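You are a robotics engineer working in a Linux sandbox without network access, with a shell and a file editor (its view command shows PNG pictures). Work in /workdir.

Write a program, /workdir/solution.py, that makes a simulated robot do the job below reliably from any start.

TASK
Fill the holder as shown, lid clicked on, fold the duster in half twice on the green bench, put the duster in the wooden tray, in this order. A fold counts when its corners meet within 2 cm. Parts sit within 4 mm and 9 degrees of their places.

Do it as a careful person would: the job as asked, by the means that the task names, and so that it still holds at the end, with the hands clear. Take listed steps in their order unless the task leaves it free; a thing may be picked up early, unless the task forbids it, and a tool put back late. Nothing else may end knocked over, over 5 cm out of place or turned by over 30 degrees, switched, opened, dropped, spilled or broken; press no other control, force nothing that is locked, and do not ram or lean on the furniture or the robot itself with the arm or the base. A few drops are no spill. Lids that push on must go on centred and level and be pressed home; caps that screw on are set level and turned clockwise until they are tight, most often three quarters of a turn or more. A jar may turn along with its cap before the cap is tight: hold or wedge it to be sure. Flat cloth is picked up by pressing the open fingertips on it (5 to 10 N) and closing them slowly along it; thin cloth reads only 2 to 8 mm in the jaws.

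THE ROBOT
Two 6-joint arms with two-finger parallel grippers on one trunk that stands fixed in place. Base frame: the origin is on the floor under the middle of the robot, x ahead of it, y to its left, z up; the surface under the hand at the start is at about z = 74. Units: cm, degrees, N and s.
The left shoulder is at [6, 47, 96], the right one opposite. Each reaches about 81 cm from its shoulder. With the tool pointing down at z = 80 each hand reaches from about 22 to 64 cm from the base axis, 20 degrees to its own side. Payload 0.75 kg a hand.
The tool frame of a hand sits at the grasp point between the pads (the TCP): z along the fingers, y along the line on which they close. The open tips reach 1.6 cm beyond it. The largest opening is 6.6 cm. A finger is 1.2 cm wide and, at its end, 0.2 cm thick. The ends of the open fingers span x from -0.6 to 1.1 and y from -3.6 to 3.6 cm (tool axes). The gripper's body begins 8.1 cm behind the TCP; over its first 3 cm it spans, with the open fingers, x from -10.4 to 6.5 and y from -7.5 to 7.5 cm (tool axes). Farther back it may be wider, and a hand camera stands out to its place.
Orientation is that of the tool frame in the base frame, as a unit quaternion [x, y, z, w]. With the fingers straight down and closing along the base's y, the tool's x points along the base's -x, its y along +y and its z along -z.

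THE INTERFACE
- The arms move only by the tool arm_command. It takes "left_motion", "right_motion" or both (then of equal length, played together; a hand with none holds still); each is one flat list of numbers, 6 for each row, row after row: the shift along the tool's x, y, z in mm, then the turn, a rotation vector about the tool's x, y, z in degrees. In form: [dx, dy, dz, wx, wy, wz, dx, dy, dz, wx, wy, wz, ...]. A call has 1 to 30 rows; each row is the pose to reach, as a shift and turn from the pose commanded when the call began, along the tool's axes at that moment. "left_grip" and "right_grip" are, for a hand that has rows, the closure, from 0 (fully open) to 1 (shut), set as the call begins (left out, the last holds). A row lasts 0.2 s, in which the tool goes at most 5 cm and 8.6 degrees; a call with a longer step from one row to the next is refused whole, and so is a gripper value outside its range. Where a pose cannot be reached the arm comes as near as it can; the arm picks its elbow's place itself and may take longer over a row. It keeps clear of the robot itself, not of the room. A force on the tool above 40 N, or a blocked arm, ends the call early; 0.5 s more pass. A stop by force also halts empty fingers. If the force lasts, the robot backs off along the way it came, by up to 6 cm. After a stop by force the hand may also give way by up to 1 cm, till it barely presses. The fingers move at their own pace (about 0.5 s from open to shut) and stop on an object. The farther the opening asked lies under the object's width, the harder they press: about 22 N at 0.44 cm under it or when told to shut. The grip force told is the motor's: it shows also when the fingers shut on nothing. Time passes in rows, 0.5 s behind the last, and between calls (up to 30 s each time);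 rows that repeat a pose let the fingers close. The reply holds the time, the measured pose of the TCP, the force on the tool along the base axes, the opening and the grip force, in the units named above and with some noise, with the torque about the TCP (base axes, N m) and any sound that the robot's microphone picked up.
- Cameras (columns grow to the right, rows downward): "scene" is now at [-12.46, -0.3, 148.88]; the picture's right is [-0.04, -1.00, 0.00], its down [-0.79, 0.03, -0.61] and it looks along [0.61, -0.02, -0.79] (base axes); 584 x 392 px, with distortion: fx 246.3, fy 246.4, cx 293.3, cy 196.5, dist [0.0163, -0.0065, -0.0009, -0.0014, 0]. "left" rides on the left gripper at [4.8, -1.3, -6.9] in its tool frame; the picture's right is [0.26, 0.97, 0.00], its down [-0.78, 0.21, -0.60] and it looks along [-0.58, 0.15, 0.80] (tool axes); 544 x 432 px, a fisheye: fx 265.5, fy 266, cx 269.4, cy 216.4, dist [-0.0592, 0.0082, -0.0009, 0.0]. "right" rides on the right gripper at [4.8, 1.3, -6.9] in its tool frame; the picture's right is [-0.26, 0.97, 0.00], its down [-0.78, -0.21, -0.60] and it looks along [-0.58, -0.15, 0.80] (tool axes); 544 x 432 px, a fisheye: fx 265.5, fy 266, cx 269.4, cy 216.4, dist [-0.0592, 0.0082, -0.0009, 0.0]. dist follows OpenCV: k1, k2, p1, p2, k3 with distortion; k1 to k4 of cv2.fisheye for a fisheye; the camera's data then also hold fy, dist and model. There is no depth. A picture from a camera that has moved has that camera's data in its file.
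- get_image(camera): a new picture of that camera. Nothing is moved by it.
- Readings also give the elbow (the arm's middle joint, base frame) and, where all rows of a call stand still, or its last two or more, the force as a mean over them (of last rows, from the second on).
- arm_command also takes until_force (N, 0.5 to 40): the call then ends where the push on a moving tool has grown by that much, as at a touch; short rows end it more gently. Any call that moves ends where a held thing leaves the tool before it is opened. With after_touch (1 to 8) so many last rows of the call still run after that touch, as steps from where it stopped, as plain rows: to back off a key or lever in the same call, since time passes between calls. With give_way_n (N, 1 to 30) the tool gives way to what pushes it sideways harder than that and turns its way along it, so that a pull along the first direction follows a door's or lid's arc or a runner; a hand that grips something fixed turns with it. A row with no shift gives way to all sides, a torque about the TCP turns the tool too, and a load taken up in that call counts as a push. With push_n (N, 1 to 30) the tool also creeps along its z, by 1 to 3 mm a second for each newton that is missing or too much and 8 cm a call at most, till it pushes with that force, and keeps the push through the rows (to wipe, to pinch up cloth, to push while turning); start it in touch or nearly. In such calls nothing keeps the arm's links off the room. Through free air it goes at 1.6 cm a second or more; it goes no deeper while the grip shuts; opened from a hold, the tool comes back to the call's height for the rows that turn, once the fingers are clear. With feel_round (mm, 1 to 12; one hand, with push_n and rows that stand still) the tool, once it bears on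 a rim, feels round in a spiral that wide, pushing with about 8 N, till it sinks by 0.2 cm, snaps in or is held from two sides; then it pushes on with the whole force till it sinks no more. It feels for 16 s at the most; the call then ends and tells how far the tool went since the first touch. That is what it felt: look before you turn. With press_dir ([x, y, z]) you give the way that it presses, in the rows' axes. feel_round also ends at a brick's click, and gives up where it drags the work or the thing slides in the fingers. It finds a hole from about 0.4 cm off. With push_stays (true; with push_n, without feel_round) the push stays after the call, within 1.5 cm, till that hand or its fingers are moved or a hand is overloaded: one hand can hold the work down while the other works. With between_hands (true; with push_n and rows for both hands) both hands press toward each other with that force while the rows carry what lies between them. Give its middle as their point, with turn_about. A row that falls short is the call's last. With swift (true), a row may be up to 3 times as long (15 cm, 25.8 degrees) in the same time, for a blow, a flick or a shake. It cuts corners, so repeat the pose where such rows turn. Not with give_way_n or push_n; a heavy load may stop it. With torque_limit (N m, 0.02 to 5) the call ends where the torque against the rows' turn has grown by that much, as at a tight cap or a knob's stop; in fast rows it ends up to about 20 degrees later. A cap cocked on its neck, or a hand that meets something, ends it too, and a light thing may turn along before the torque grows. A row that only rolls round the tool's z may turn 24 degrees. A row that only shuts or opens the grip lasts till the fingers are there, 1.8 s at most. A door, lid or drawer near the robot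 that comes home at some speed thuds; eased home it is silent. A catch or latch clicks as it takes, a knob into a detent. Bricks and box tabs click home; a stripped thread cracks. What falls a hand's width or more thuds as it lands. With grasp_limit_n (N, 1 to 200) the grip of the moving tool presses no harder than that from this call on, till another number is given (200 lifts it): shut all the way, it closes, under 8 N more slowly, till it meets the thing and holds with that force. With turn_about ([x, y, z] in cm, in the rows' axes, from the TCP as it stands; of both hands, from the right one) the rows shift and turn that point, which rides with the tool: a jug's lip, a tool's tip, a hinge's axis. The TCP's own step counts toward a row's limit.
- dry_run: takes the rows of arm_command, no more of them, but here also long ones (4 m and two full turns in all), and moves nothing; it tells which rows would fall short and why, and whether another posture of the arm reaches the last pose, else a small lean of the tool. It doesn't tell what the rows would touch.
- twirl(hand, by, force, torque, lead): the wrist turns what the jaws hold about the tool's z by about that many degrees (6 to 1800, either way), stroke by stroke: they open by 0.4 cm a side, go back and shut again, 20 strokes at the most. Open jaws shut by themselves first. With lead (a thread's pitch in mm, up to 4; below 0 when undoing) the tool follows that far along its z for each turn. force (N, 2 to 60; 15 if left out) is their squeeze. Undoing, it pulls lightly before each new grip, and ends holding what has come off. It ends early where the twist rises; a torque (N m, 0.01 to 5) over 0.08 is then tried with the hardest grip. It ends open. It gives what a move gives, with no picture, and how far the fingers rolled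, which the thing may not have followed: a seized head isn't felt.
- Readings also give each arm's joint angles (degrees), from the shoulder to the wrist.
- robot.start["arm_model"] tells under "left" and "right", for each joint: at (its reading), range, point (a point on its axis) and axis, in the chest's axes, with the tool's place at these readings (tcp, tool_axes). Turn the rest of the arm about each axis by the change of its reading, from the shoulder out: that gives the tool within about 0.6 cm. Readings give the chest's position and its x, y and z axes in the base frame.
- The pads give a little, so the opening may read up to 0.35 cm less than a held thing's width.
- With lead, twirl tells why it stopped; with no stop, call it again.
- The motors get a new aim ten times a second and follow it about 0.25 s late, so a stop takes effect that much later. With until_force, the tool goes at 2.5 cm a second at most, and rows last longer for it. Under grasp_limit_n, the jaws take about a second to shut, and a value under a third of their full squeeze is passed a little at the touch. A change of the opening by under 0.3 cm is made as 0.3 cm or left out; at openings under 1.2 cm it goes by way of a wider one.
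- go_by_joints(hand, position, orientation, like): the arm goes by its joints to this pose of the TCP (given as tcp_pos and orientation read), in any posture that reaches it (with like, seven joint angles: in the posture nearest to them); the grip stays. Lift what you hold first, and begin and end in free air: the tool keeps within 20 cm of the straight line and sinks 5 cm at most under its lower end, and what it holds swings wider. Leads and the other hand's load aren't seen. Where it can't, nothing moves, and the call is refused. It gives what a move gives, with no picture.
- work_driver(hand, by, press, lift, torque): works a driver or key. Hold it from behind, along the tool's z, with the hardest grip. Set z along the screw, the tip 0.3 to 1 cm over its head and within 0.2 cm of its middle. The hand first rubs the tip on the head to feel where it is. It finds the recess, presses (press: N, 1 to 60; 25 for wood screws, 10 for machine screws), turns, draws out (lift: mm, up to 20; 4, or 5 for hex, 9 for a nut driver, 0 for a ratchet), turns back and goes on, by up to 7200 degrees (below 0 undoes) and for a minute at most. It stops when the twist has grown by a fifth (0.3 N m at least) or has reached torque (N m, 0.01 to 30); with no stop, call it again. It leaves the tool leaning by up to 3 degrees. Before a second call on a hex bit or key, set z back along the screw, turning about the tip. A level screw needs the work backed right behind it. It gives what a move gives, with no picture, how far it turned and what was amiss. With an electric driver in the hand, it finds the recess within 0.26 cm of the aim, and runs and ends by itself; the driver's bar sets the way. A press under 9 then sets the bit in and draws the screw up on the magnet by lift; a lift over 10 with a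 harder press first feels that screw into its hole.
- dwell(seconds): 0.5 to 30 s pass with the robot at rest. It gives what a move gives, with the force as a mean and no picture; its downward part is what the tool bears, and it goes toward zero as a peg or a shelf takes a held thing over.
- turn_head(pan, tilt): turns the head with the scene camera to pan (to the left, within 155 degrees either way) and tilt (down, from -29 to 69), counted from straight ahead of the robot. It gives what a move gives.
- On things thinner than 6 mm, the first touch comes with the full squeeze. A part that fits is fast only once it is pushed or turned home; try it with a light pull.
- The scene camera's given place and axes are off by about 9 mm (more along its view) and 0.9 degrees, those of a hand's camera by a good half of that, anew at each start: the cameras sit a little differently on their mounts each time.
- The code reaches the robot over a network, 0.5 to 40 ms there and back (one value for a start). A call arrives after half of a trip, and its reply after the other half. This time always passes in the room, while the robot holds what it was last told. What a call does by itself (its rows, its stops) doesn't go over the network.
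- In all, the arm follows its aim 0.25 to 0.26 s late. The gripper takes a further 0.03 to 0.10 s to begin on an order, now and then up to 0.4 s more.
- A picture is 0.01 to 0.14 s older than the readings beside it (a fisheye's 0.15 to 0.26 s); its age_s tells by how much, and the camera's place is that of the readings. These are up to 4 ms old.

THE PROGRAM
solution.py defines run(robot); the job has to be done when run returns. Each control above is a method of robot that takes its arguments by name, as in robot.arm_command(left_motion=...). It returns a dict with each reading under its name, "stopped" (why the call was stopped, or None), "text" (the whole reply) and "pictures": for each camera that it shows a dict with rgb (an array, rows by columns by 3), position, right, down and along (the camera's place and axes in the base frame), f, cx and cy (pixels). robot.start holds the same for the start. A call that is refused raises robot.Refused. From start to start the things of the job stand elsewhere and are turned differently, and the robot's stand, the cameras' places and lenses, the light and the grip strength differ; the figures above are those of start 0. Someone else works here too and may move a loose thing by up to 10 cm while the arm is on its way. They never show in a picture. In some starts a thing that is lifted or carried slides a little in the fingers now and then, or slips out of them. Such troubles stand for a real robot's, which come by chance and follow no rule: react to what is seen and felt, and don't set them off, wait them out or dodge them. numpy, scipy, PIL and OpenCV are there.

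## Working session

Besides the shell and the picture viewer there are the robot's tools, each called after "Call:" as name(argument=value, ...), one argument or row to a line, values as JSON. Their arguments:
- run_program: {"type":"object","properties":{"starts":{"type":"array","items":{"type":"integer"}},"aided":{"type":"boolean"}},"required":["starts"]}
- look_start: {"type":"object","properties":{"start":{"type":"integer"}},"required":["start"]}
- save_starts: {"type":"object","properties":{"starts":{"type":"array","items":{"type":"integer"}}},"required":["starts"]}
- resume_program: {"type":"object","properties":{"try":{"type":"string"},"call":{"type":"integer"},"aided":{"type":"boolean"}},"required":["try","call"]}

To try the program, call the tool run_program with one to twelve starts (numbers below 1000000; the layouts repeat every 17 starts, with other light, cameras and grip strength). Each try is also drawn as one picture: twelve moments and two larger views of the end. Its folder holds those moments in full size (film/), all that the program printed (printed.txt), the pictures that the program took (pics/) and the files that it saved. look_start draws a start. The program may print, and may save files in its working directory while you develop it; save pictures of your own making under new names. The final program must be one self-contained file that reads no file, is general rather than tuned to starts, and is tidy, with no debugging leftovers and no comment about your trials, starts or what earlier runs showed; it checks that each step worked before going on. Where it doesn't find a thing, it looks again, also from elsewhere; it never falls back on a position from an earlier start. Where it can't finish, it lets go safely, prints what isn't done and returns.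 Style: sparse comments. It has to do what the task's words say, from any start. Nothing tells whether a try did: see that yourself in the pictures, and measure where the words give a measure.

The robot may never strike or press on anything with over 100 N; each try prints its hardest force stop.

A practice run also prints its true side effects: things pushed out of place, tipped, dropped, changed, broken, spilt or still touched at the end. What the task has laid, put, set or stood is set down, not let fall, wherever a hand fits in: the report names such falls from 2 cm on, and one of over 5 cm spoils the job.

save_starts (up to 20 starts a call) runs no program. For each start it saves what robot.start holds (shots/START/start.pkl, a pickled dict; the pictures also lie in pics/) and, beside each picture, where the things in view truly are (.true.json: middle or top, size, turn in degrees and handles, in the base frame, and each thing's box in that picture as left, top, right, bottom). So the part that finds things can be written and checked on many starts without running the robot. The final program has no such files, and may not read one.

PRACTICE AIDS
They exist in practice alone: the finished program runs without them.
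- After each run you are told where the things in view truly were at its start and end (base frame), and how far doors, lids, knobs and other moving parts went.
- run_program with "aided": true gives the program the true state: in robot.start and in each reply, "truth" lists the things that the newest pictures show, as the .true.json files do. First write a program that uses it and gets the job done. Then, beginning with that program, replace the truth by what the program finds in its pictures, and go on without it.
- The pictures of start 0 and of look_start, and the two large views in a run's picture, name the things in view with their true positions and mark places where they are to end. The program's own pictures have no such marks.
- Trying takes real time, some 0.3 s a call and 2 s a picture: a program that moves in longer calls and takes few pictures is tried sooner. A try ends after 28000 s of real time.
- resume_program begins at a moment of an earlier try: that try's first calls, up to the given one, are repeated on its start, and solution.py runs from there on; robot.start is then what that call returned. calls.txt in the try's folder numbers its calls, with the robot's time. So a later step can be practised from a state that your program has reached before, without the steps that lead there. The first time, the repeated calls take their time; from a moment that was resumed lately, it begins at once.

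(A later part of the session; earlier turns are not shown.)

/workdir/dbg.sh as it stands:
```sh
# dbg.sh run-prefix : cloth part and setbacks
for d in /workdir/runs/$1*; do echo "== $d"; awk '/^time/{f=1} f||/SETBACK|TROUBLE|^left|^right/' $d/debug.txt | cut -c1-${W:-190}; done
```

```bash
cd /workdir && cat src/core.py src/cell.py src/dev.py src/t_fold.py src/t_all.py src/t_c.py
```

```text
"""Fills the polish holder, folds the duster twice and lays it in the tray (cm, degrees, N)."""
import itertools

import cv2
import numpy as np
from scipy.spatial import cKDTree
from scipy.spatial.transform import Rotation

BENCH = 74.0
AHEAD, LEFT, UP = np.eye(3)
OPEN = 6.6
TIP = 1.65


class Trouble(Exception):
    """A step that could not be done."""


class Setback(Trouble):
    """A step that went wrong and is worth another try."""


# ---------------------------------------------------------------- geometry

def turn(vector):
    return cv2.Rodrigues(np.radians(np.asarray(vector, float)))[0]


def turn_of(matrix):
    return Rotation.from_matrix(matrix).as_rotvec(degrees=True)


def unit(v):
    v = np.asarray(v, float)
    return v / (np.linalg.norm(v, axis=-1, keepdims=True) + 1e-12)


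def heading(v):
    return float(np.degrees(np.arctan2(v[1], v[0])))


def wrap(angle, period=360.0):
    return (angle + period / 2) % period - period / 2


class Pose:
    def __init__(self, p=(0, 0, 0), R=None):
        self.p = np.array(p, float)
        self.R = np.eye(3) if R is None else np.array(R, float)

    def __matmul__(self, other):
        return Pose(self(other.p), self.R @ other.R)

    def __call__(self, points):
        return np.asarray(points, float) @ self.R.T + self.p

    def inverse(self):
        return Pose(-self.R.T @ self.p, self.R.T)

    def shifted(self, shift):
        return Pose(self.p + shift, self.R)

    def at_height(self, z):
        return Pose([self.p[0], self.p[1], z], self.R)

    def nudged(self, x):
        return Pose(self.p + x[:3], turn(x[3:6]) @ self.R)

    def toward(self, other, share):
        spin = turn_of(other.R @ self.R.T)
        return Pose(self.p + share * (other.p - self.p), turn(share * spin) @ self.R)

    def gap(self, other):
        return np.linalg.norm(other.p - self.p), np.linalg.norm(turn_of(other.R @ self.R.T))


def standing(x, y, yaw=0.0, z=BENCH):
    return Pose([x, y, z], turn([0, 0, yaw]))


def downward(yaw=0.0, lean=0.0):
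    """Tool axes with the fingers down, the camera facing yaw and the tips swung that way by lean."""
    return turn([0, 0, yaw]) @ turn([0, -lean, 0]) @ np.diag([-1.0, 1.0, -1.0])


def line(a, b, step=3.0):
    far, spin = a.gap(b)
    n = int(max(1, np.ceil(far / step), np.ceil(spin / 5.5)))
    return [a.toward(b, (i + 1) / n) for i in range(n)]


# ---------------------------------------------------------------- arms

JOINTS = [0, 1, 3, 4, 5, 6]
DEAD_BAND = np.array([0.27, 0.63, 0.38, 0.04, 0.04, 0.28])
SAG = np.array([0.0, -0.27, 0.0, 0.0, 0.0, 0.0])


class Arm:
    """Kinematics of one arm, with the joint and camera offsets that calibration finds."""

    def __init__(self, start, side):
        model = start["arm_model"][side]
        chest = Pose(start["chest position"], np.array(start["chest axes"]).T)
        self.side = side
        self.zero = np.array(model["at"])[JOINTS]
        self.limits = np.array(model["range"])[JOINTS]
        self.points = chest(np.array(model["point"])[JOINTS])
        self.axes = unit(np.array(model["axis"])[JOINTS] @ chest.R.T)
        tool_axes = Rotation.from_matrix(np.array(model["tool_axes"]).T).as_matrix()
        self.tool = chest @ Pose(model["tcp"], tool_axes)
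        self.shoulder = self.points[1]
        self.wrist = self.tool.inverse()(self.points[4])
        self.span = np.linalg.norm(np.diff(self.points[[1, 2, 4]], axis=0), axis=1).sum()
        self.offsets = np.zeros(6)
        self.lag = np.zeros(6)
        self.read(start)
        self.mount = self.forward(self.q).inverse() @ camera_pose(start["pictures"][side])
        self.eye = self.mount

    def read(self, reply):
        side = self.side
        told = Pose(reply[side + "_tcp_pos"], Rotation.from_quat(reply[side + "_orientation"]).as_matrix())
        self.q = self.solve(told, np.array(reply[side + "_joint angles"])[JOINTS])[0]
        self.width = reply[side + "_width"]
        self.force = np.array(reply.get(side + "_mean force", reply[side + "_wrist_force"]))

    def chain(self, q):
        frame, axes, points = Pose(), [], []
        for axis, point, angle in zip(self.axes, self.points, q - self.zero):
            axes.append(frame.R @ axis)
            points.append(frame(point))
            R = turn(axis * angle)
            frame = frame @ Pose(point - R @ point, R)
        return frame @ self.tool, np.array(axes), np.array(points)

    def forward(self, q):
        return self.chain(q)[0]

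    def solve(self, goal, q):
        q = np.array(q, float)
        for _ in range(40):
            pose, axes, points = self.chain(q)
            J = np.c_[np.cross(axes, pose.p - points), 10 * axes].T
            error = np.r_[goal.p - pose.p, 10 * np.radians(turn_of(goal.R @ pose.R.T))]
            if np.abs(error).max() < 2e-3:
                return q, True
            step = np.degrees(np.linalg.solve(J.T @ J + 0.02 * np.eye(6), J.T @ error))
            q += step * min(1.0, 20.0 / np.abs(step).max())
        return q, False

    @property
    def pose(self):
        return self.forward(self.q + self.offsets)

    def posture(self, pose, seed=None, easy=False):
        """Joint readings that put the tool at pose, or None; easy leaves room for corrections."""
        if not self.spans([pose], 0.0):
            return None
        if seed is None:
            waist = heading(pose.p - self.shoulder) - heading(self.tool.p - self.shoulder)
            seed = np.array([self.zero[0] + waist * self.axes[0][2], 25, 85, 0, 70, 0.0])
            seed[5] = wrap(turn_of(self.forward(seed).R.T @ pose.R)[2] * (self.axes[5] @ self.tool.R[:, 2]))
        q, found = self.solve(pose, seed + self.offsets)
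        q = q - self.offsets
        spare = np.array([8, 4, 8, 12, 12, 12]) if easy else 1.5
        inside = (q > self.limits[:, 0] + spare).all() and (q < self.limits[:, 1] - spare).all()
        return q if found and inside and q[2] > (26 if easy else 9) and q[4] > (18 if easy else 8) else None

    def spans(self, poses, spare=0.75):
        return all(np.linalg.norm(pose(self.wrist) - self.shoulder) < self.span - spare for pose in poses)

    def keeps_to(self, poses):
        """Whether the arm can go through the poses without changing its posture."""
        q = None
        for pose in poses:
            q = self.posture(pose, q)
            if q is None or np.abs(q - self.limits.mean(1))[-1] > np.ptp(self.limits[-1]) / 2 - 10:
                return False
        return True

    def joint_path(self, poses, q=None):
        path, q = [], self.q if q is None else q
        for pose in poses:
            q = self.posture(pose, q)
            if q is None:
                raise Trouble(f"the {self.side} hand can't reach {pose.p.round(1)}")
            path.append(q)
        return path

    def rows(self, path, settle):
        """Rows that lead each joint by its dead band, so that the tool itself follows the path."""
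        last, lead, aims = self.q, np.zeros(6), []
        for q in path:
            lead = np.where(np.abs(q - last) > 0.02, np.sign(q - last) * DEAD_BAND, lead)
            aims.append(q + lead)
            last = q
        if settle:
            aims += [aims[-1], aims[-1], last]
        return self.aiming(aims)

    def aiming(self, aims):
        base = self.forward(self.q + self.lag + SAG).inverse()
        steps = [base @ self.forward(aim + SAG) for aim in aims]
        self.aim = aims[-1]
        return [float(v) for s in steps for v in np.r_[10 * s.p, turn_of(s.R)]]


def camera_pose(picture):
    axes = np.array([picture["right"], picture["down"], picture["along"]]).T
    return Pose(picture["position"], Rotation.from_matrix(axes).as_matrix())


class Rig:
    def __init__(self, robot):
        self.robot = robot
        self.left, self.right = Arm(robot.start, "left"), Arm(robot.start, "right")
        self.arms = (self.left, self.right)
        self.heard = ""

    def call(self, control, **arguments):
        try:
            reply = getattr(self.robot, control)(**arguments)
        except self.robot.Refused as refusal:
            raise Trouble(f"{control} was refused: {refusal}")
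        for arm in self.arms:
            arm.read(reply)
        self.heard += str(reply.get("heard") or "")
        return reply

    def play(self, paths, settle=True, pressing=False, **options):
        """Runs joint paths of equal length; pressing keeps what the arms fell short as their lag."""
        count = len(next(iter(paths.values())))
        for first in range(0, count, 26):
            final = first + 26 >= count
            motions = {arm.side + "_motion": arm.rows(path[first:first + 26], settle and final)
                       for arm, path in paths.items()}
            before = {arm: arm.q for arm in paths}
            reply = self.call("arm_command", **motions, **options)
            for arm, path in paths.items():
                if reply["stopped"]:
                    arm.lag = np.clip(arm.q - before[arm], -DEAD_BAND, DEAD_BAND)
                elif pressing or not (settle and final):
                    arm.lag = arm.aim - arm.q
                else:
                    arm.lag = np.clip(0.4 * (arm.aim - arm.q), -0.2, 0.2)
            if reply["stopped"]:
                break
        return reply

    def aim(self, arm, aims):
        """Gives the motors these angles as they are, to press with."""
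        reply = self.call("arm_command", **{arm.side + "_motion": arm.aiming(aims)})
        arm.lag = np.zeros(6) if reply["stopped"] else arm.aim - arm.q
        return reply

    def follow(self, arm, poses, step=3.0, **options):
        path, last = [], arm.pose
        for pose in poses:
            path += line(last, pose, step)
            last = pose
        return self.play({arm: arm.joint_path(path)}, **options)

    def together(self, goals, step=1.5, **options):
        """Moves the hands through their lists of poses in step with each other."""
        paths = {arm: [arm.pose] for arm in goals}
        for poses in zip(*goals.values()):
            n = max(len(line(path[-1], pose, step)) for path, pose in zip(paths.values(), poses))
            for path, pose in zip(paths.values(), poses):
                path += [path[-1].toward(pose, (i + 1) / n) for i in range(n)]
        return self.play({arm: arm.joint_path(path[1:]) for arm, path in paths.items()}, **options)

    def go(self, arm, *poses, within=None, **options):
        before = arm.force
        reply = self.follow(arm, poses, **options)
        for _ in range(4 if within else 0):
            far, spin = arm.pose.gap(poses[-1])
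            if reply["stopped"] or far + spin / 8 < within or np.linalg.norm(arm.force - before) > 8:
                break
            reply = self.follow(arm, poses[-1:])
        return reply

    def grip(self, arms, width, **options):
        for arm in [arms] if isinstance(arms, Arm) else arms:
            options.update({arm.side + "_motion": [0.0] * 6, arm.side + "_grip": float(np.clip(1 - width / OPEN, 0, 1))})
        return self.call("arm_command", **options)

    def push(self, arm, force, rows, **options):
        """Bears straight down with that force while the rows stand still."""
        down = [float(v) for v in -UP @ arm.pose.R]
        reply = self.call("arm_command", **{arm.side + "_motion": [0.0] * 6 * rows}, push_n=force, press_dir=down, **options)
        arm.lag = np.zeros(6)
        return reply


# ---------------------------------------------------------------- the bench and what stands on it

HEADROOM = 89.5


def lattice(xs, ys, zs, spacing=1.1):
    axes = [np.linspace(low, high, 1 + int(np.ceil((high - low) / spacing))) for low, high in (xs, ys)]
    return np.array(np.meshgrid(*axes, zs)).reshape(3, -1).T


def hand_points(width):
    """Points over the gripper, its camera and the wrist, in the tool frame."""
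    levels = [row[2] for row in FINGER][::-1]
    xs, ys = (np.array([row[i] for row in FINGER])[::-1] for i in (0, 1))
    finger = np.array([[x, y + width / 2, z] for z in np.arange(TIP, -6.6, -0.68)
                       for x in np.linspace(*(np.interp(z, levels, column) for column in xs.T), 4)
                       for y in (np.interp(z, levels, column) for column in ys.T)])
    rail, lens = lattice((-1.8, 1.9), (-7.7, 7.7), [-7.1, -9.9]), lattice((4, 6.5), (-3, 3), [-6.6])
    bracket, box = lattice((-3.6, -2.5), (-2.6, 2.6), [-8.1]), lattice((-10.8, -5), (-2.7, 2.7), [-9.3])
    return np.vstack([finger, finger * (1, -1, 1), rail, lens, bracket, box, lattice((-11.5, 4), (-3, 3), [-12, -18], 3)])


def lying(part, spot, yaw):
    """The part on its side over spot, its top toward yaw."""
    R = turn([0, 0, yaw]) @ turn([0, 90, 0])
    return Pose(spot + part.radius * UP - part.height / 2 * R[:, 2], R)


def is_lying(pose):
    return pose.R[2, 2] < 0.7


class Cell:
    """What the robot knows of the bench, and the moves that keep clear of it."""

    def __init__(self, robot):
        self.robot = robot
        self.rig = Rig(robot)
        self.holder, self.tray, self.leaflet = Holder(), Tray(), Leaflet()
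        self.parts = make_parts()
        self.seated = []
        self.survey = None

    def bodies(self, *without):
        return [body for body in (self.holder, self.tray, self.leaflet, *self.parts)
                if body.pose is not None and body not in without]

    def clutter(self):
        return self.bodies(self.holder, self.tray, self.leaflet)

    def look(self, arm=None):
        camera = arm.side if arm else "scene"
        view = View(self.robot.get_image(camera=camera)["pictures"][camera], arm)
        if self.survey and not arm:
            view.pose = self.survey.head_pose(view)
        return view

    def clearance(self, poses, points, *without):
        spots = np.concatenate([pose(points) for pose in poses])
        gaps = [body.depth_outside(body.pose.inverse()(spots)).min() for body in self.bodies(*without)]
        trunk = np.maximum(spots[:, 0] - 19, spots[:, 2] - BENCH - 10).min()
        return min([trunk] + gaps)

    def leg(self, arm, q, goal, points, load, floor):
        """A joint path from q up, across and down, at the lowest height over floor that clears everything."""
        start = arm.forward(q + arm.offsets)
        for height in np.arange(max(floor, min(start.p[2], goal.p[2])), 108, 1.0):
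            up, over = (pose.at_height(max(height, pose.p[2])) for pose in (start, goal))
            first, last = arm.posture(up, q) if height > start.p[2] else q, arm.posture(over)
            if first is None or last is None:
                continue
            poses = [arm.forward(first + (last - first) * s + arm.offsets) for s in np.linspace(0, 1, 33)]
            far, spin = 32 * np.max([a.gap(b) for a, b in zip(poses, poses[1:])], 0)
            n = int(np.ceil(max(far / 3.5, spin / 6.5, np.abs(last - first).max() / 6, 1)))
            low = min(pose(points)[:, 2].min() for pose in poses)
            if low > max(BENCH + 1.2, floor - 3.5) and self.clearance(poses, points, load) > 1.3:
< truncated lines 372-414 >
...e, 1.5, 0.5, range(-6, 7, 2), others)[1]
        fits = [Fit(body, [view], pose, [2, 2, 1.5, 1, 1, 5], reaches) for reaches in ((8, 6, 4, 3, 2, 1.5), (4, 3, 2, 1.5))]
        fit = max(fits, key=lambda fit: fit.support)
        print(body.name, round(score, 2), round(fit.support, 2), fit.pose.p)
        if score > 0.1 and fit.support > 0.5:
            body.pose = standing(*view.on_plane(fit.pose.p, BENCH)[:2], heading(fit.pose.R[:, 0]))

    def take_stock(self):
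        rig = self.rig
        unsure = [arm for arm in rig.arms if not find_eye(View(self.robot.start["pictures"][arm.side], arm))]
        self.park(*rig.arms)
        for arm in unsure:
            find_eye(self.look(arm))
        self.survey = Survey(rig.arms)
        for pan, tilt in ((0, 48), (15, 42), (-15, 55)):
            rig.call("turn_head", pan=pan, tilt=tilt)
            view = self.look()
            if self.holder.pose is None:
                self.find_fixture(self.holder, view, np.arange(30, 76), np.arange(-5, 66), range(-40, 41, 10))
            if self.tray.pose is None:
                self.find_fixture(self.tray, view, np.arange(28, 76, 1.5), np.arange(-72, 10, 1.5), range(-45, 45, 9))
            if self.leaflet.pose is None:
                self.find_fixture(self.leaflet, view, np.arange(45, 105, 1.5), np.arange(-10, 70, 2), range(-36, 37, 6))
            for landmark in self.bodies(self.leaflet):
                self.survey.sight(view, landmark)
            if self.holder.pose and self.tray.pose:
                return view
        raise Trouble("the holder or the tray is not to be seen")

    def calibrate(self, arm, own, other):
        """Learns the arm's errors from looks at its own landmark and at the other arm's."""
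        views, seen = [], 0
        for landmark, stations in (own, other):
            for x, y, z, yaw, lean in stations:
                views.append(self.vantage(arm, landmark.pose.p + (x, y, z), yaw, lean))
                if self.survey.sight(views[-1], landmark, rough=seen < 3):
                    seen += 1
                    self.survey.solve()
            if seen < 3:
                raise Trouble(f"the {arm.side} hand's camera can't make out the {landmark.name}")
        print(arm.side, seen, arm.offsets, self.survey.sizes.round(1))
        for view in views:
            view.refresh()
        return views

    # ------------------------------------------------------------ loose parts

    def refine(self, part, views, guess, settled=True):
        """How well the views bear out the part near guess, and its pose there (None if they don't)."""
        others = self.bodies(part, self.leaflet)
        fallen = is_lying(guess)
        spread = [0.5, 0.5, 0.2, 0.4, 0.4, 4 if fallen or part.symmetry else 0.01]
        if fallen and not settled:
            spread[2:5] = 0.6, 6, 6
        yaws = (-8, -4, 0, 4, 8) if fallen and not settled else (0,)
        score, pose = search_near(part, views, guess, 0.6, 0.15, yaws, [o for o in others if o in self.parts])
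        yaws = range(-45, 45, 15) if part.symmetry and not (fallen or settled) else (0,)
        starts = [guess] + [spun(part, pose, yaw) for yaw in yaws]
        fit = best_fit(Fit(part, views, start, spread, (5, 3, 2, 2), others, part.height / 2 * UP) for start in starts)
        print("  refine", part.name, score, fit.support, fit.expected, fit.pose.p, fit.pose.R[:, 2] if fallen else heading(fit.pose.R[:, 0]))
        return score + fit.support, fit.pose if score > 0 and fit.support > 0.4 and score + fit.support > 0.8 else None

    def locate(self, part, views):
        """Looks for the part on the bench and on the holder, standing or else lying."""
        part.pose, holder = None, self.holder
        x, y, _ = holder.pose.p
        spots = lattice((max(20, x - 40), x + 20), (y - 38, y + 34), [BENCH], 0.7)
        spots[holder.depth_outside(holder.pose.inverse()(spots + UP)) < 0, 2] += holder.height
        others = self.bodies(holder, self.leaflet)
        for other in others:
            spots = spots[other.depth_outside(other.pose.inverse()(spots + 0.6 * UP)) > 0.6 * part.radius]
        scores = appearance(part, np.eye(3), spots, views)[0]
        found = [self.refine(part, views, Pose(spots[scores.argmax()]), False)]
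        if found[0][0] < 1.25 and part.height > part.radius:
            green = np.mean([sample(view.likeness("green"), view.project(spots + part.radius * UP)) for view in views], 0)
            guesses = []
            for pose in (lying(part, 0, yaw) for yaw in range(0, 360, 12)):
                feet = spots[green < 0.6] + pose.p
                scores = appearance(part, pose.R, feet, views, others)[0]
                guesses.append((-scores.max(), Pose(feet[scores.argmax()], pose.R)))
            found += [self.refine(part, views, guess, False) for _, guess in sorted(guesses, key=lambda pair: pair[0])[:3]]
        pose = max(found, key=lambda pair: pair[0] * bool(pair[1]))[1]
        if pose and part.symmetry and is_lying(pose) and part.last_seen is not None:
            # A stick's ends look alike; its foot is the one nearer to where it stood.
            pose = min(pose, spun(part, pose, 180), key=lambda p: np.linalg.norm(p.p - part.last_seen))
        if pose:
            part.pose, part.last_seen = pose, pose.p

    def missing(self, parts, view):
        """Those of the parts that ought to show in the view, but don't."""
        gone = []
        for part in parts:
            others = [other for other in self.bodies(part) if other in self.parts]
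            share = appearance(part, part.pose.R, part.pose.p[None], [view], others)[1][0]
            score = search_near(part, [view], part.pose, 0.6, 0.3, others=others)[0]
            print("    review", part.name, share, score) if share > 0.3 and score < 0.3 else None
            if share > 0.4 and score < 0.0:
                gone.append(part)
        return gone


# ---- development only
import pickle, time
STATE = ''
np.set_printoptions(precision=2, suppress=True, linewidth=200)


class Spy:
    def __init__(self, robot):
        self._r = robot; self.start = robot.start; self.Refused = robot.Refused
        self.state = None; self.log = []; self.truth = {}; self.n = 0; self.note(robot.start)

    def note(self, r):
        for t in r.get("truth") or []:
            self.truth[t["name"] + ("_top" if "top" in t else "")] = t

    def __getattr__(self, name):
        def f(**kw):
            r = getattr(self._r, name)(**kw); self.n += 1
            self.note(r)
            self.log.append((name, kw, {k: v for k, v in r.items() if k != "text"}))
            extra = {k: v for k, v in r.items() if v is not None and not k.startswith(("stops so far", "stopped in", "left_", "right_", "chest", "head", "left j", "right j")) and k not in ("t", "text", "truth", "pictures", "taken")}
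            if extra: print("   #%d" % self.n, str(extra).replace("the force on the tool changed by as much as was asked", "touch").split("; the commanded")[0].replace("{'stopped': ", ""), extra.get("heard", ""))
            return r
        return f

    def save(self):
        pickle.dump(dict(start=self.start, log=self.log, state=self.state), open("log.pkl", "wb"))


import builtins
def print(*a, **k):
    with open("debug.txt", "a") as f: builtins.print(*[round(float(x), 2) if isinstance(x, (float, np.floating)) else x for x in a], file=f)
    if a and str(a[0]).startswith(("TROUBLE", "Not done", "Done")): builtins.print(*a)


NAMES = {'tin': 'polish tin', 'lid': 'red lid', 'bottle': 'lemon oil bottle', 'brush': 'round wax brush', 'pale stick': 'pale filler stick', 'dark stick': 'dark filler stick'}


def DEV(f, part):
    T = f.cell.robot.truth
    if NAMES[part.name] not in T or "green bench_top" not in T: return "#%d" % f.cell.robot.n
    t = T[NAMES[part.name]]; b = T["green bench_top"]["top"]
    x, y, _ = Holder.sockets.get(part.name, Holder.sockets["tin"])
    return "#%d true %s tilt %s" % (f.cell.robot.n, np.array(t["centre"]) - [b[0] - 10 + x, b[1] + 34 + y, 74 + part.height / 2], t.get("tilt"))


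def dump_state(cell, name="state.pkl"):
    P = lambda p: None if p is None else (p.p, p.R)
    r = cell.rig.call("dwell", seconds=0.5)
    pickle.dump(dict(start=cell.robot.state["start"] if cell.robot.state else cell.robot.start, t=r["t"], key=r["left_tcp_pos"] + r["right_tcp_pos"], n=cell.robot.n, x=cell.survey.x,
                     arms=[(a.offsets, P(a.eye), a.lag) for a in cell.rig.arms],
                     bodies=[P(b.pose) for b in (cell.holder, cell.tray, cell.leaflet, *cell.parts)]), open(name, "wb"))
    builtins.print("state", name, cell.robot.n)


def load_state(spy, S=None):
    import glob
    now = spy.start
    if S is None and STATE: S = pickle.load(open("/workdir/states/%s.pkl" % STATE, "rb"))
    if S is None:
        all = [pickle.load(open(f, "rb")) for f in glob.glob("/workdir/states/*.pkl")]
        S = min(all, key=lambda S: abs(S["t"] - now["t"]) + np.abs(np.array(S["key"]) - (now["left_tcp_pos"] + now["right_tcp_pos"])).sum())
    spy.start = S["start"]; spy.state = S
    cell = Cell(spy)
    cell.survey = Survey(cell.rig.arms); cell.survey.x = S["x"]
    for a, (o, e, lag) in zip(cell.rig.arms, S["arms"]):
        a.offsets, a.eye, a.lag = o, Pose(*e), lag
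        a.read(now)
    for b, p in zip((cell.holder, cell.tray, cell.leaflet, *cell.parts), S["bodies"]):
        b.pose = p and Pose(*p)
    spy.start = now
    return cell


def SNAP(f, tag, cams):
    spy = f.cell.robot
    if "duster" not in spy.truth: return print(spy.n, tag)
    if not tag.startswith("outline"):
        for c in cams or ("scene",): spy.get_image(camera=c)
    d = spy.truth["duster"]; C = np.array(d["own_corners"]); D = np.linalg.norm(C[:, None] - C, axis=2)
    pairs = min((max(D[0, 3], D[1, 2]), max(D[0, 1], D[2, 3])))
    print(spy.n, tag, str(C.tolist()).replace(", 74.1]", "]").replace(", ", ","), "top", d["top_z"], "w", f.left.width, f.right.width, "pairs %.1f all %.1f" % (pairs, D.max()))


def DESC(hands):
    return [(round(heading(-t.R[:, 0])), round(np.degrees(np.arcsin(-t.R[2, 0])))) for t in hands.values()]


def run(robot):
    spy = Spy(robot); t0 = time.time()
    try:
        cell = Cell(spy)
        views = prepare(cell)
        cell.park(cell.rig.left)
        dump_state(cell, 'filled.pkl'); print('time', time.time() - t0)
        f = Folder(cell)
        f.fold_first(); dump_state(cell, 'f1.pkl')
        f.fold_second(); dump_state(cell, 'f2.pkl')
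        f.stow()
    except Trouble as e:
        print("TROUBLE", e)
    finally:
        print('time', time.time() - t0)
        spy.save()


def run(robot):
    spy = Spy(robot); t0 = time.time()
    try:
        cell = Cell(spy)
        views = prepare(cell)
        Filler(cell).fill(views)
        cell.park(cell.rig.left)
        dump_state(cell, 'filled.pkl'); print('time', time.time() - t0)
        f = Folder(cell)
        f.fold_first(); dump_state(cell, 'f1.pkl')
        f.fold_second(); dump_state(cell, 'f2.pkl')
        f.stow()
    except Trouble as e:
        print("TROUBLE", e)
    finally:
        print('time', time.time() - t0)
        spy.save()


class Lab:
    def __init__(self, robot):
        self.spy = Spy(robot); self.cell = load_state(self.spy); self.rig = self.cell.rig; self.L, self.R = self.rig.arms

    def snap(self, tag, cams=('scene',)):
        for c in cams: self.spy.get_image(camera=c)
        d = self.spy.truth['duster']; C = np.array(d['own_corners'])
        print(self.spy.n, tag, str(C.tolist()).replace(', 74.1]', ']'), d['top_z'], d['lies_open'], 'w', self.L.width, self.R.width)
        return C

    def outline(self):
        o = Outline(self.cell.look(), self.cell.parts); print(self.spy.n, 'outline', o.corners[:, :2].round(1).tolist(), o.area); self.snap('true', ())
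        return o

    def reach(self, arm, spots, yaw):
        for lean in (0, 10, 20, 30, 40, 50):
            for s in (1, -1):
                R = downward(yaw, s * lean)
                if all(arm.posture(fingertips(p, R), easy=True) is not None for p in spots): return R
        raise Trouble("no reach")

    def bear(self, arm, spot, R, force):
        rig = self.rig
        g = fingertips(np.array([spot[0], spot[1], BENCH]), R)
        rig.go(arm, g.shifted(1.2 * UP), within=0.2)
        goal, trim, extra = g.shifted(0.2 * UP), np.zeros(6), 1.0
        for i in range(6):
            q = arm.posture(goal, arm.q)
            pose, axes, pts = arm.chain(q)
            lever = np.cross(axes, pose.p - pts) @ -UP
            load = lever * force / STIFFNESS + DEAD_BAND * np.clip(lever / 8, -1, 1)
            lifted = arm.posture(goal.shifted(0.3 * UP), q) - DEAD_BAND * np.clip(lever / 8, -1, 1)
            rig.aim(arm, [lifted + trim] * (2 if i else 0) + [q + load * extra * s + trim for s in (0.5, 0.8, 1, 1, 1)])
            tilt = np.degrees(np.arcsin(arm.pose.R[2, 1] - R[2, 1]))
            print('   bear', arm.pose.p - g.p, 'tilt', tilt, 'F', arm.force, 'trim', trim[3:5])
            if arm.force[2] > 0.6 * force and arm.force[2] < 1.6 * force and abs(tilt) < 0.2: break
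            goal = goal.at_height(arm.pose.p[2])
            if arm.force[2] < 0.6 * force: extra += 0.2
            if arm.force[2] > 1.6 * force: extra -= 0.2
            gain = np.cross(axes, R[:, 1])[:, 2] * (0, 0, 0, 1, 1, 0)
            trim -= 0.8 * tilt * gain / (gain @ gain)
        return g

    def pinch(self, grips, opening=4.5, force=7, tag='', limit=30):
        rig = self.rig
        for arm, spot, R in grips:
            g = fingertips(np.array([spot[0], spot[1], BENCH]), R)
            rig.grip(arm, opening)
            self.cell.travel(arm, g.shifted(3 * UP), floor=0 if arm.pose.p[2] < 82 else 84)
            self.bear(arm, spot, R, force)
        arms = [g[0] for g in grips]
        self.snap('borne', [a.side for a in arms])
        rig.call('arm_command', grasp_limit_n=limit, **{a.side + '_motion': [0.] * 6 for a in arms}, **{a.side + '_grip': 1.0 for a in arms})
        for arm in arms: print(' shut', arm.pose(FINGERTIP), arm.force, arm.width, 'tilt', np.degrees(np.arcsin(arm.pose.R[2, 1])))
        self.snap('pinched' + tag, [a.side for a in arms])
        return all(arm.width > 0.1 for arm in arms)

    def move(self, goals, step=1.5, **o):
        """goals: {arm: [poses]}"""
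        paths = {a: [] for a in goals}; last = {a: a.pose for a in goals}
        for i in range(len(next(iter(goals.values())))):
            n = max(len(line(last[a], goals[a][i], step)) for a in goals)
            for a in goals:
                paths[a] += [last[a].toward(goals[a][i], (k + 1) / n) for k in range(n)]; last[a] = goals[a][i]
        return self.rig.play({a: a.joint_path(p) for a, p in paths.items()}, **o)


def run(robot):
    lab = Lab(robot)
    try:
        exp(lab, lab.L, lab.R, lab.rig)
    except Trouble as e:
        print("TROUBLE", e)
    finally:
        lab.spy.save()
```

```bash
cd /workdir && W=220 sh dbg.sh 049_start11; W=220 sh dbg.sh 049_start14; ls runs/049_start14/pics | tail -30
```

```text
== /workdir/runs/049_start11
right 8 [ 0.06 -0.21  0.26  0.28  0.18  2.41] [0.4 0.7 0.4 0.4 0.3 0.7 0.7 0.9 2.1 1. ]
left 7 [ 0.4  -0.23 -0.01 -1.23  0.59  0.63] [0.6 1.  0.4 0.4 0.4 0.6 0.8 0.9 2.  1.3 1.5 0.7 0.6 0.8 0.6 0.9 2.4]
time 122.34
41 outline [[25.0, 20.2], [24.2, -13.8], [58.0, -15.2], [59.2, 18.5]] area 1190 ext 34.0 33.9
    true [[24.9,20.2],[24.5,-14.2],[58.6,-15.2],[59.1,19.1]] top 74.2 w 6.6 6.6 pairs 34.2 all 48.9
landings [array([29.5, -5.5]), array([29.5, -4. ]), array([28. , -5.5])]
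plan [0. 0. 0.] [29.5 -5.5 74. ] [(-92, 0), (88, 0)]
  left ends [24.87 17.38 59.25 16.37] 34.39 spot [42.06 16.81]
  right ends [ 58.6  -12.51  24.38 -11.5 ] 34.23 spot [ 41.47 -12.9 ]
   bear 0 [-0.01  0.09  0.25] tilt 0.08 F [-1.98  1.52  9.9 ]
   bear 0 [-0.18 -0.22  0.1 ] tilt 0.18 F [0.91 1.05 4.8 ]
56 pinched [[27.2,20.2],[26.5,-14.2],[56.3,-15.4],[57.1,19.0]] top 75.6 w 0.54 0.24 pairs 29.9 all 46.0
  halves [array([14.43, 15.2 ]), array([14.87, 14.85])]
  halves [array([12.5 , 13.13]), array([12.96, 12.55])]
64 hanging [[25.4,12.7,76.9],[25.4,-21.6,77.0],[25.9,-22.4,77.1],[25.6,11.9,77.1]] top 93.9 w 0.2 0.24 pairs 0.9 all 35.1
71 outline [[29.5, 12.2], [30.0, -22.2], [47.5, -22.2], [46.8, 11.8]] area 617 ext 17.4 34.3
    true [[29.9,12.7,74.2],[29.6,-21.6,74.2],[30.3,-22.3],[30.6,11.9]] top 75.5 w 3.29 3.33 pairs 1.1 all 35.0
plan -1 [29.75 -5.   74.  ] [(-1, 18), (-1, 0)]
  left ends [ 31.5  -22.11  32.01  12.74] 34.85 spot [30.41 -5.01]
  right ends [ 40.87  11.63  40.38 -22.13] 33.76 spot [43.95 -5.4 ]
   bear 0 [0.08 0.02 0.31] tilt 0.11 F [-0.73  0.01  9.37]
   bear 0 [ 0.11 -0.12  0.08] tilt -0.11 F [0.8  0.68 7.03]
90 pinched [[29.7,10.8],[29.3,-19.9,74.2],[29.6,-20.4],[29.9,9.9]] top 77.3 w 0.65 0.18 pairs 0.9 all 31.2
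  halves [array([14.87, 15.76]), array([15.14, 14.95])]
  halves [array([13.22, 13.78]), array([13.6 , 13.55])]
99 hanging [[26.5,3.0,76.7],[23.6,1.4,76.8],[23.7,1.9,76.7],[26.4,2.3,76.5]] top 94.1 w 0.18 0.18 pairs 0.7 all 3.3
106 outline [[29.0, 1.5], [30.2, -14.5], [46.0, -14.0], [46.8, 2.2]] area 321 ext 16.8 16.2
    true [[31.5,4.1],[29.3,1.1,74.2],[29.5,1.7],[29.7,2.0]] top 76.2 w 3.29 3.29 pairs 2.8 all 3.7
corner [ 46. -14.  74.] [ 45.5  -14.38  74.  ] [(92, 0)]
116 horn [[31.5,4.1],[29.3,1.1,74.2],[29.5,1.7],[29.7,2.0]] top 76.0 w 3.29 0.0 pairs 2.8 all 3.7
119 towed [[31.5,4.1],[29.3,1.1,74.2],[29.5,1.7],[29.7,2.0]] top 76.0 w 3.29 0.0 pairs 2.8 all 3.7
125 outline [[31.2, 4.0], [30.0, -14.2], [46.2, -13.8], [46.8, 2.5]] area 319 ext 15.9 17.3
    true [[31.5,4.1],[29.3,1.1,74.2],[29.5,1.7],[29.7,2.0]] top 76.0 w 3.29 2.4 pairs 2.8 all 3.7
in tray [[-1.9, 46.4], [-10.2, 30.1], [4.9, 24.2], [11.7, 39.0]]
time 535.75
== /workdir/runs/049_start14
right 8 [ 1.27  0.07  0.27 -4.93  0.67 -2.3 ] [0.4 0.6 1.3 0.4 0.8 1.2 1.3 0.9 3.  1.7]
left 7 [-0.27 -0.19 -0.09  2.85 -1.3  -0.27] [0.2 0.5 1.4 0.5 0.9 1.2 1.3 0.9 3.  2.  1.1 0.4 0.9 0.8 1.7 1.  1. ]
time 119.35
42 outline [[30.0, 14.2], [29.0, -20.0], [63.2, -21.2], [64.2, 12.8]] area 1207 ext 34.3 34.1
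    true [[29.7,14.9],[29.4,-19.5],[63.5,-20.3],[63.8,14.0]] top 74.2 w 6.59 6.59 pairs 34.1 all 48.8
landings [array([29.5, -4. ]), array([31., -4.]), array([29.5, -2.5])]
plan [0. 0. 0.] [29.5 -4.  74. ] [(-92, 0), (88, 0)]
  left ends [29.87 11.5  64.12 10.5 ] 34.26 spot [47.   10.94]
  right ends [ 63.51 -18.63  29.16 -17.63] 34.36 spot [ 46.32 -18.88]
   bear 0 [-0.02  0.14  0.13] tilt -0.16 F [-0.81  1.01  6.8 ]
   bear 0 [-0.02 -0.06  0.03] tilt 0.06 F [-0.47 -0.5   6.71]
55 pinched [[31.8,14.8],[31.4,-19.5],[61.3,-20.3],[61.6,14.0]] top 75.7 w 0.59 0.21 pairs 29.9 all 45.9
  halves [array([14.64, 14.81]), array([14.94, 14.68])]
  halves [array([12.53, 12.86]), array([12.8 , 12.63])]
63 hanging [[25.2,14.6,77.3],[25.2,-19.7,77.1],[26.5,-20.5,77.2],[25.3,13.8,77.5]] top 94.0 w 0.21 0.21 pairs 1.5 all 35.1
70 outline [[29.5, 13.5], [29.8, -20.8], [47.8, -21.0], [47.2, 12.8]] area 622 ext 17.9 34.0
    true [[29.6,14.7],[29.7,-19.7,74.2],[30.4,-20.3],[30.4,13.9]] top 75.6 w 3.31 3.31 pairs 1.1 all 35.0
plan -1 [29.62 -5.   74.  ] [(-2, 18), (-2, 0)]
  left ends [ 31.15 -20.72  32.12  14.  ] 34.73 spot [30.58 -3.68]
  right ends [ 41.48  13.25  40.53 -20.74] 34.0 spot [44.22 -3.93]
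   bear 0 [0.1  0.   0.27] tilt -0.11 F [-1.1   0.48  8.27]
   bear 1 [-0.01  0.03  0.12] tilt 0.22 F [1.66 2.05 9.27]
85 pinched [[29.2,12.7],[29.7,-17.8,74.2],[30.0,-18.4],[29.7,11.8]] top 77.7 w 0.21 0.21 pairs 1.0 all 31.1
  halves [array([15.27, 15.04]), "the duster's sides are not to be seen"]
  halves [array([12.89, 13.37]), array([13.46, 13.79])]
94 hanging [[26.0,3.5,76.6],[23.5,2.3,77.1],[24.1,2.6,76.7],[26.1,3.0,76.7]] top 94.0 w 0.21 0.21 pairs 0.8 all 2.8
101 outline [[29.2, 1.5], [30.5, -15.0], [46.5, -13.5], [47.0, 2.2]] area 325 ext 16.9 16.2
    true [[31.6,4.4],[29.3,1.6,74.2],[29.3,2.2],[30.1,2.5]] top 76.9 w 3.31 3.31 pairs 2.4 all 3.6
corner [ 46.5 -13.5  74. ] [ 45.62 -14.    74.  ] [(93, 0)]
109 horn [[31.6,4.4],[29.3,1.6,74.2],[29.4,2.2],[30.1,2.5]] top 76.1 w 3.31 0.47 pairs 2.4 all 3.6
112 towed [[54.7,-28.4,76.5],[52.7,-27.1,75.0],[53.2,-27.3,74.9],[53.8,-27.5,74.9]] top 77.3 w 3.31 0.17 pairs 2.0 all 2.8
118 outline [[37.0, -29.8], [38.2, -45.5], [55.0, -45.5], [56.0, -29.5]] area 316 ext 17.9 15.9
    true [[54.7,-28.4,76.4],[52.8,-27.1,75.0],[53.2,-27.2,74.8],[53.8,-27.4,74.8]] top 76.9 w 3.31 2.38 pairs 2.1 all 2.7
in tray [[-5.4, 8.5], [-7.2, -7.2], [9.3, -10.4], [13.3, 5.1]]
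time 602.13
091_scene.json
091_scene.png
097_left.json
097_left.png
098_right.json
098_right.png
108_scene.json
108_scene.png
110_left.json
110_left.png
111_right.json
111_right.png
113_left.json
113_left.png
114_right.json
114_right.png
118_scene.json
118_scene.png
126_scene.json
126_scene.png
129_right.json
129_right.png
135_right.json
135_right.png
138_scene.json
138_scene.png
141_right.json
141_right.png
144_scene.json
144_scene.png
```

```bash
cd /workdir && cat show.py; python show.py runs/049_start14 4 0.8 108-135; ls runs/049_start14 runs/049_start14/film
```

```text
import sys,pickle,cv2,numpy as np
# show.py rundir cols scale n1 n2 ...  (call numbers of get_image; ranges a-b; optional camera filter cam=left)
d=sys.argv[1];cols=int(sys.argv[2]);sc=float(sys.argv[3]);L=pickle.load(open(d+'/log.pkl','rb'))['log']
ns=[];cam=None
for a in sys.argv[4:]:
    if a.startswith('cam='): cam=a[4:].split(',')
    elif '-' in a: x,y=a.split('-');ns+=range(int(x),min(int(y),len(L))+1)
    else: ns.append(int(a))
o=[]
for n in ns:
    for c,p in L[n-1][2].get('pictures',{}).items():
        if cam and c not in cam: continue
        im=p['rgb'][:,:,::-1]
        if c=='scene': im=cv2.resize(im[80:296,130:402],None,fx=2,fy=2,interpolation=2)
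        im=cv2.resize(im,None,fx=sc,fy=sc,interpolation=3 if sc<1 else 2);cv2.putText(im,f'{n} {c}',(3,14),0,.5,(255,255,0),1);o.append(im)
while len(o)%cols:o.append(o[0]*0)
cv2.imwrite('pics/a.png',np.vstack([np.hstack(o[i:i+cols]) for i in range(0,len(o),cols)]))
runs/049_start14:
calls.txt
debug.txt
f1.pkl
f2.pkl
filled.pkl
film
film.png
log.pkl
pics
printed.txt
solution.py

runs/049_start14/film:
00_0s.png
01_16s.png
02_43s.png
03_62s.png
04_90s.png
05_111s.png
06_136s.png
07_156s.png
08_179s.png
09_209s.png
10_247s.png
11_262s.png
```

View /workdir/pics/a.png

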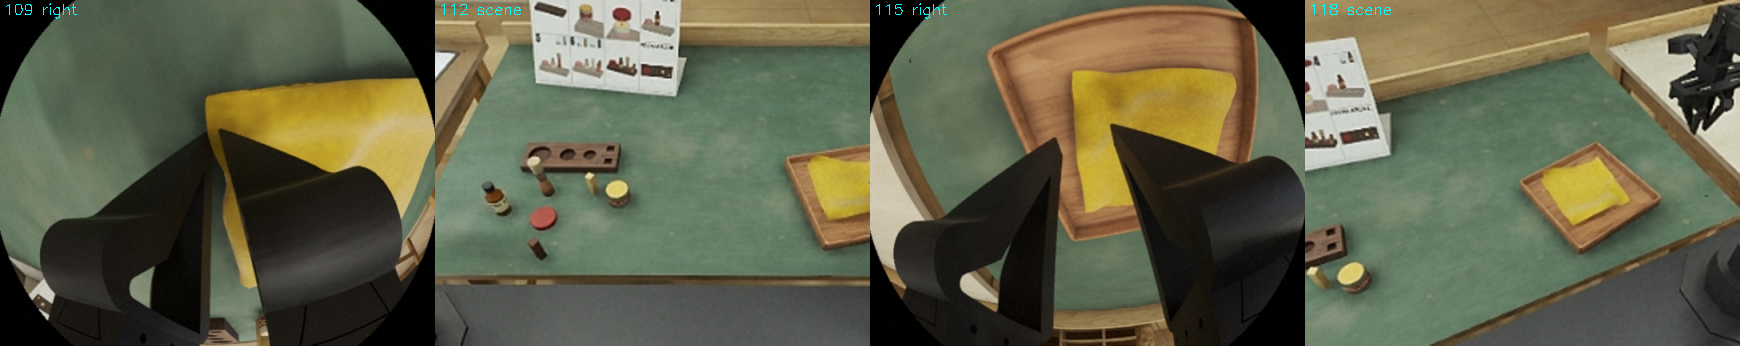

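```bash
cd /workdir && python show.py runs/049_start14 4 0.85 70-106; cat runs/049_start14/calls.txt | sed -n 95,140p | cut -c1-120
```

```text
95 216.8 s arm_command
96 217.8 s arm_command
97 221.1 s arm_command
98 226.4 s arm_command
99 232.8 s arm_command
100 233.8 s dwell
101 233.8 s get_image
102 234.9 s arm_command
103 240.1 s arm_command
104 240.1 s get_image
105 243.2 s arm_command
106 244.6 s arm_command
107 246.0 s arm_command
108 246.9 s arm_command
109 246.9 s get_image
110 252.8 s arm_command
111 254.5 s arm_command
112 254.5 s get_image
113 255.6 s arm_command
114 257.5 s arm_command
115 257.6 s get_image
116 260.4 s arm_command
117 261.7 s turn_head
118 261.7 s get_image
```

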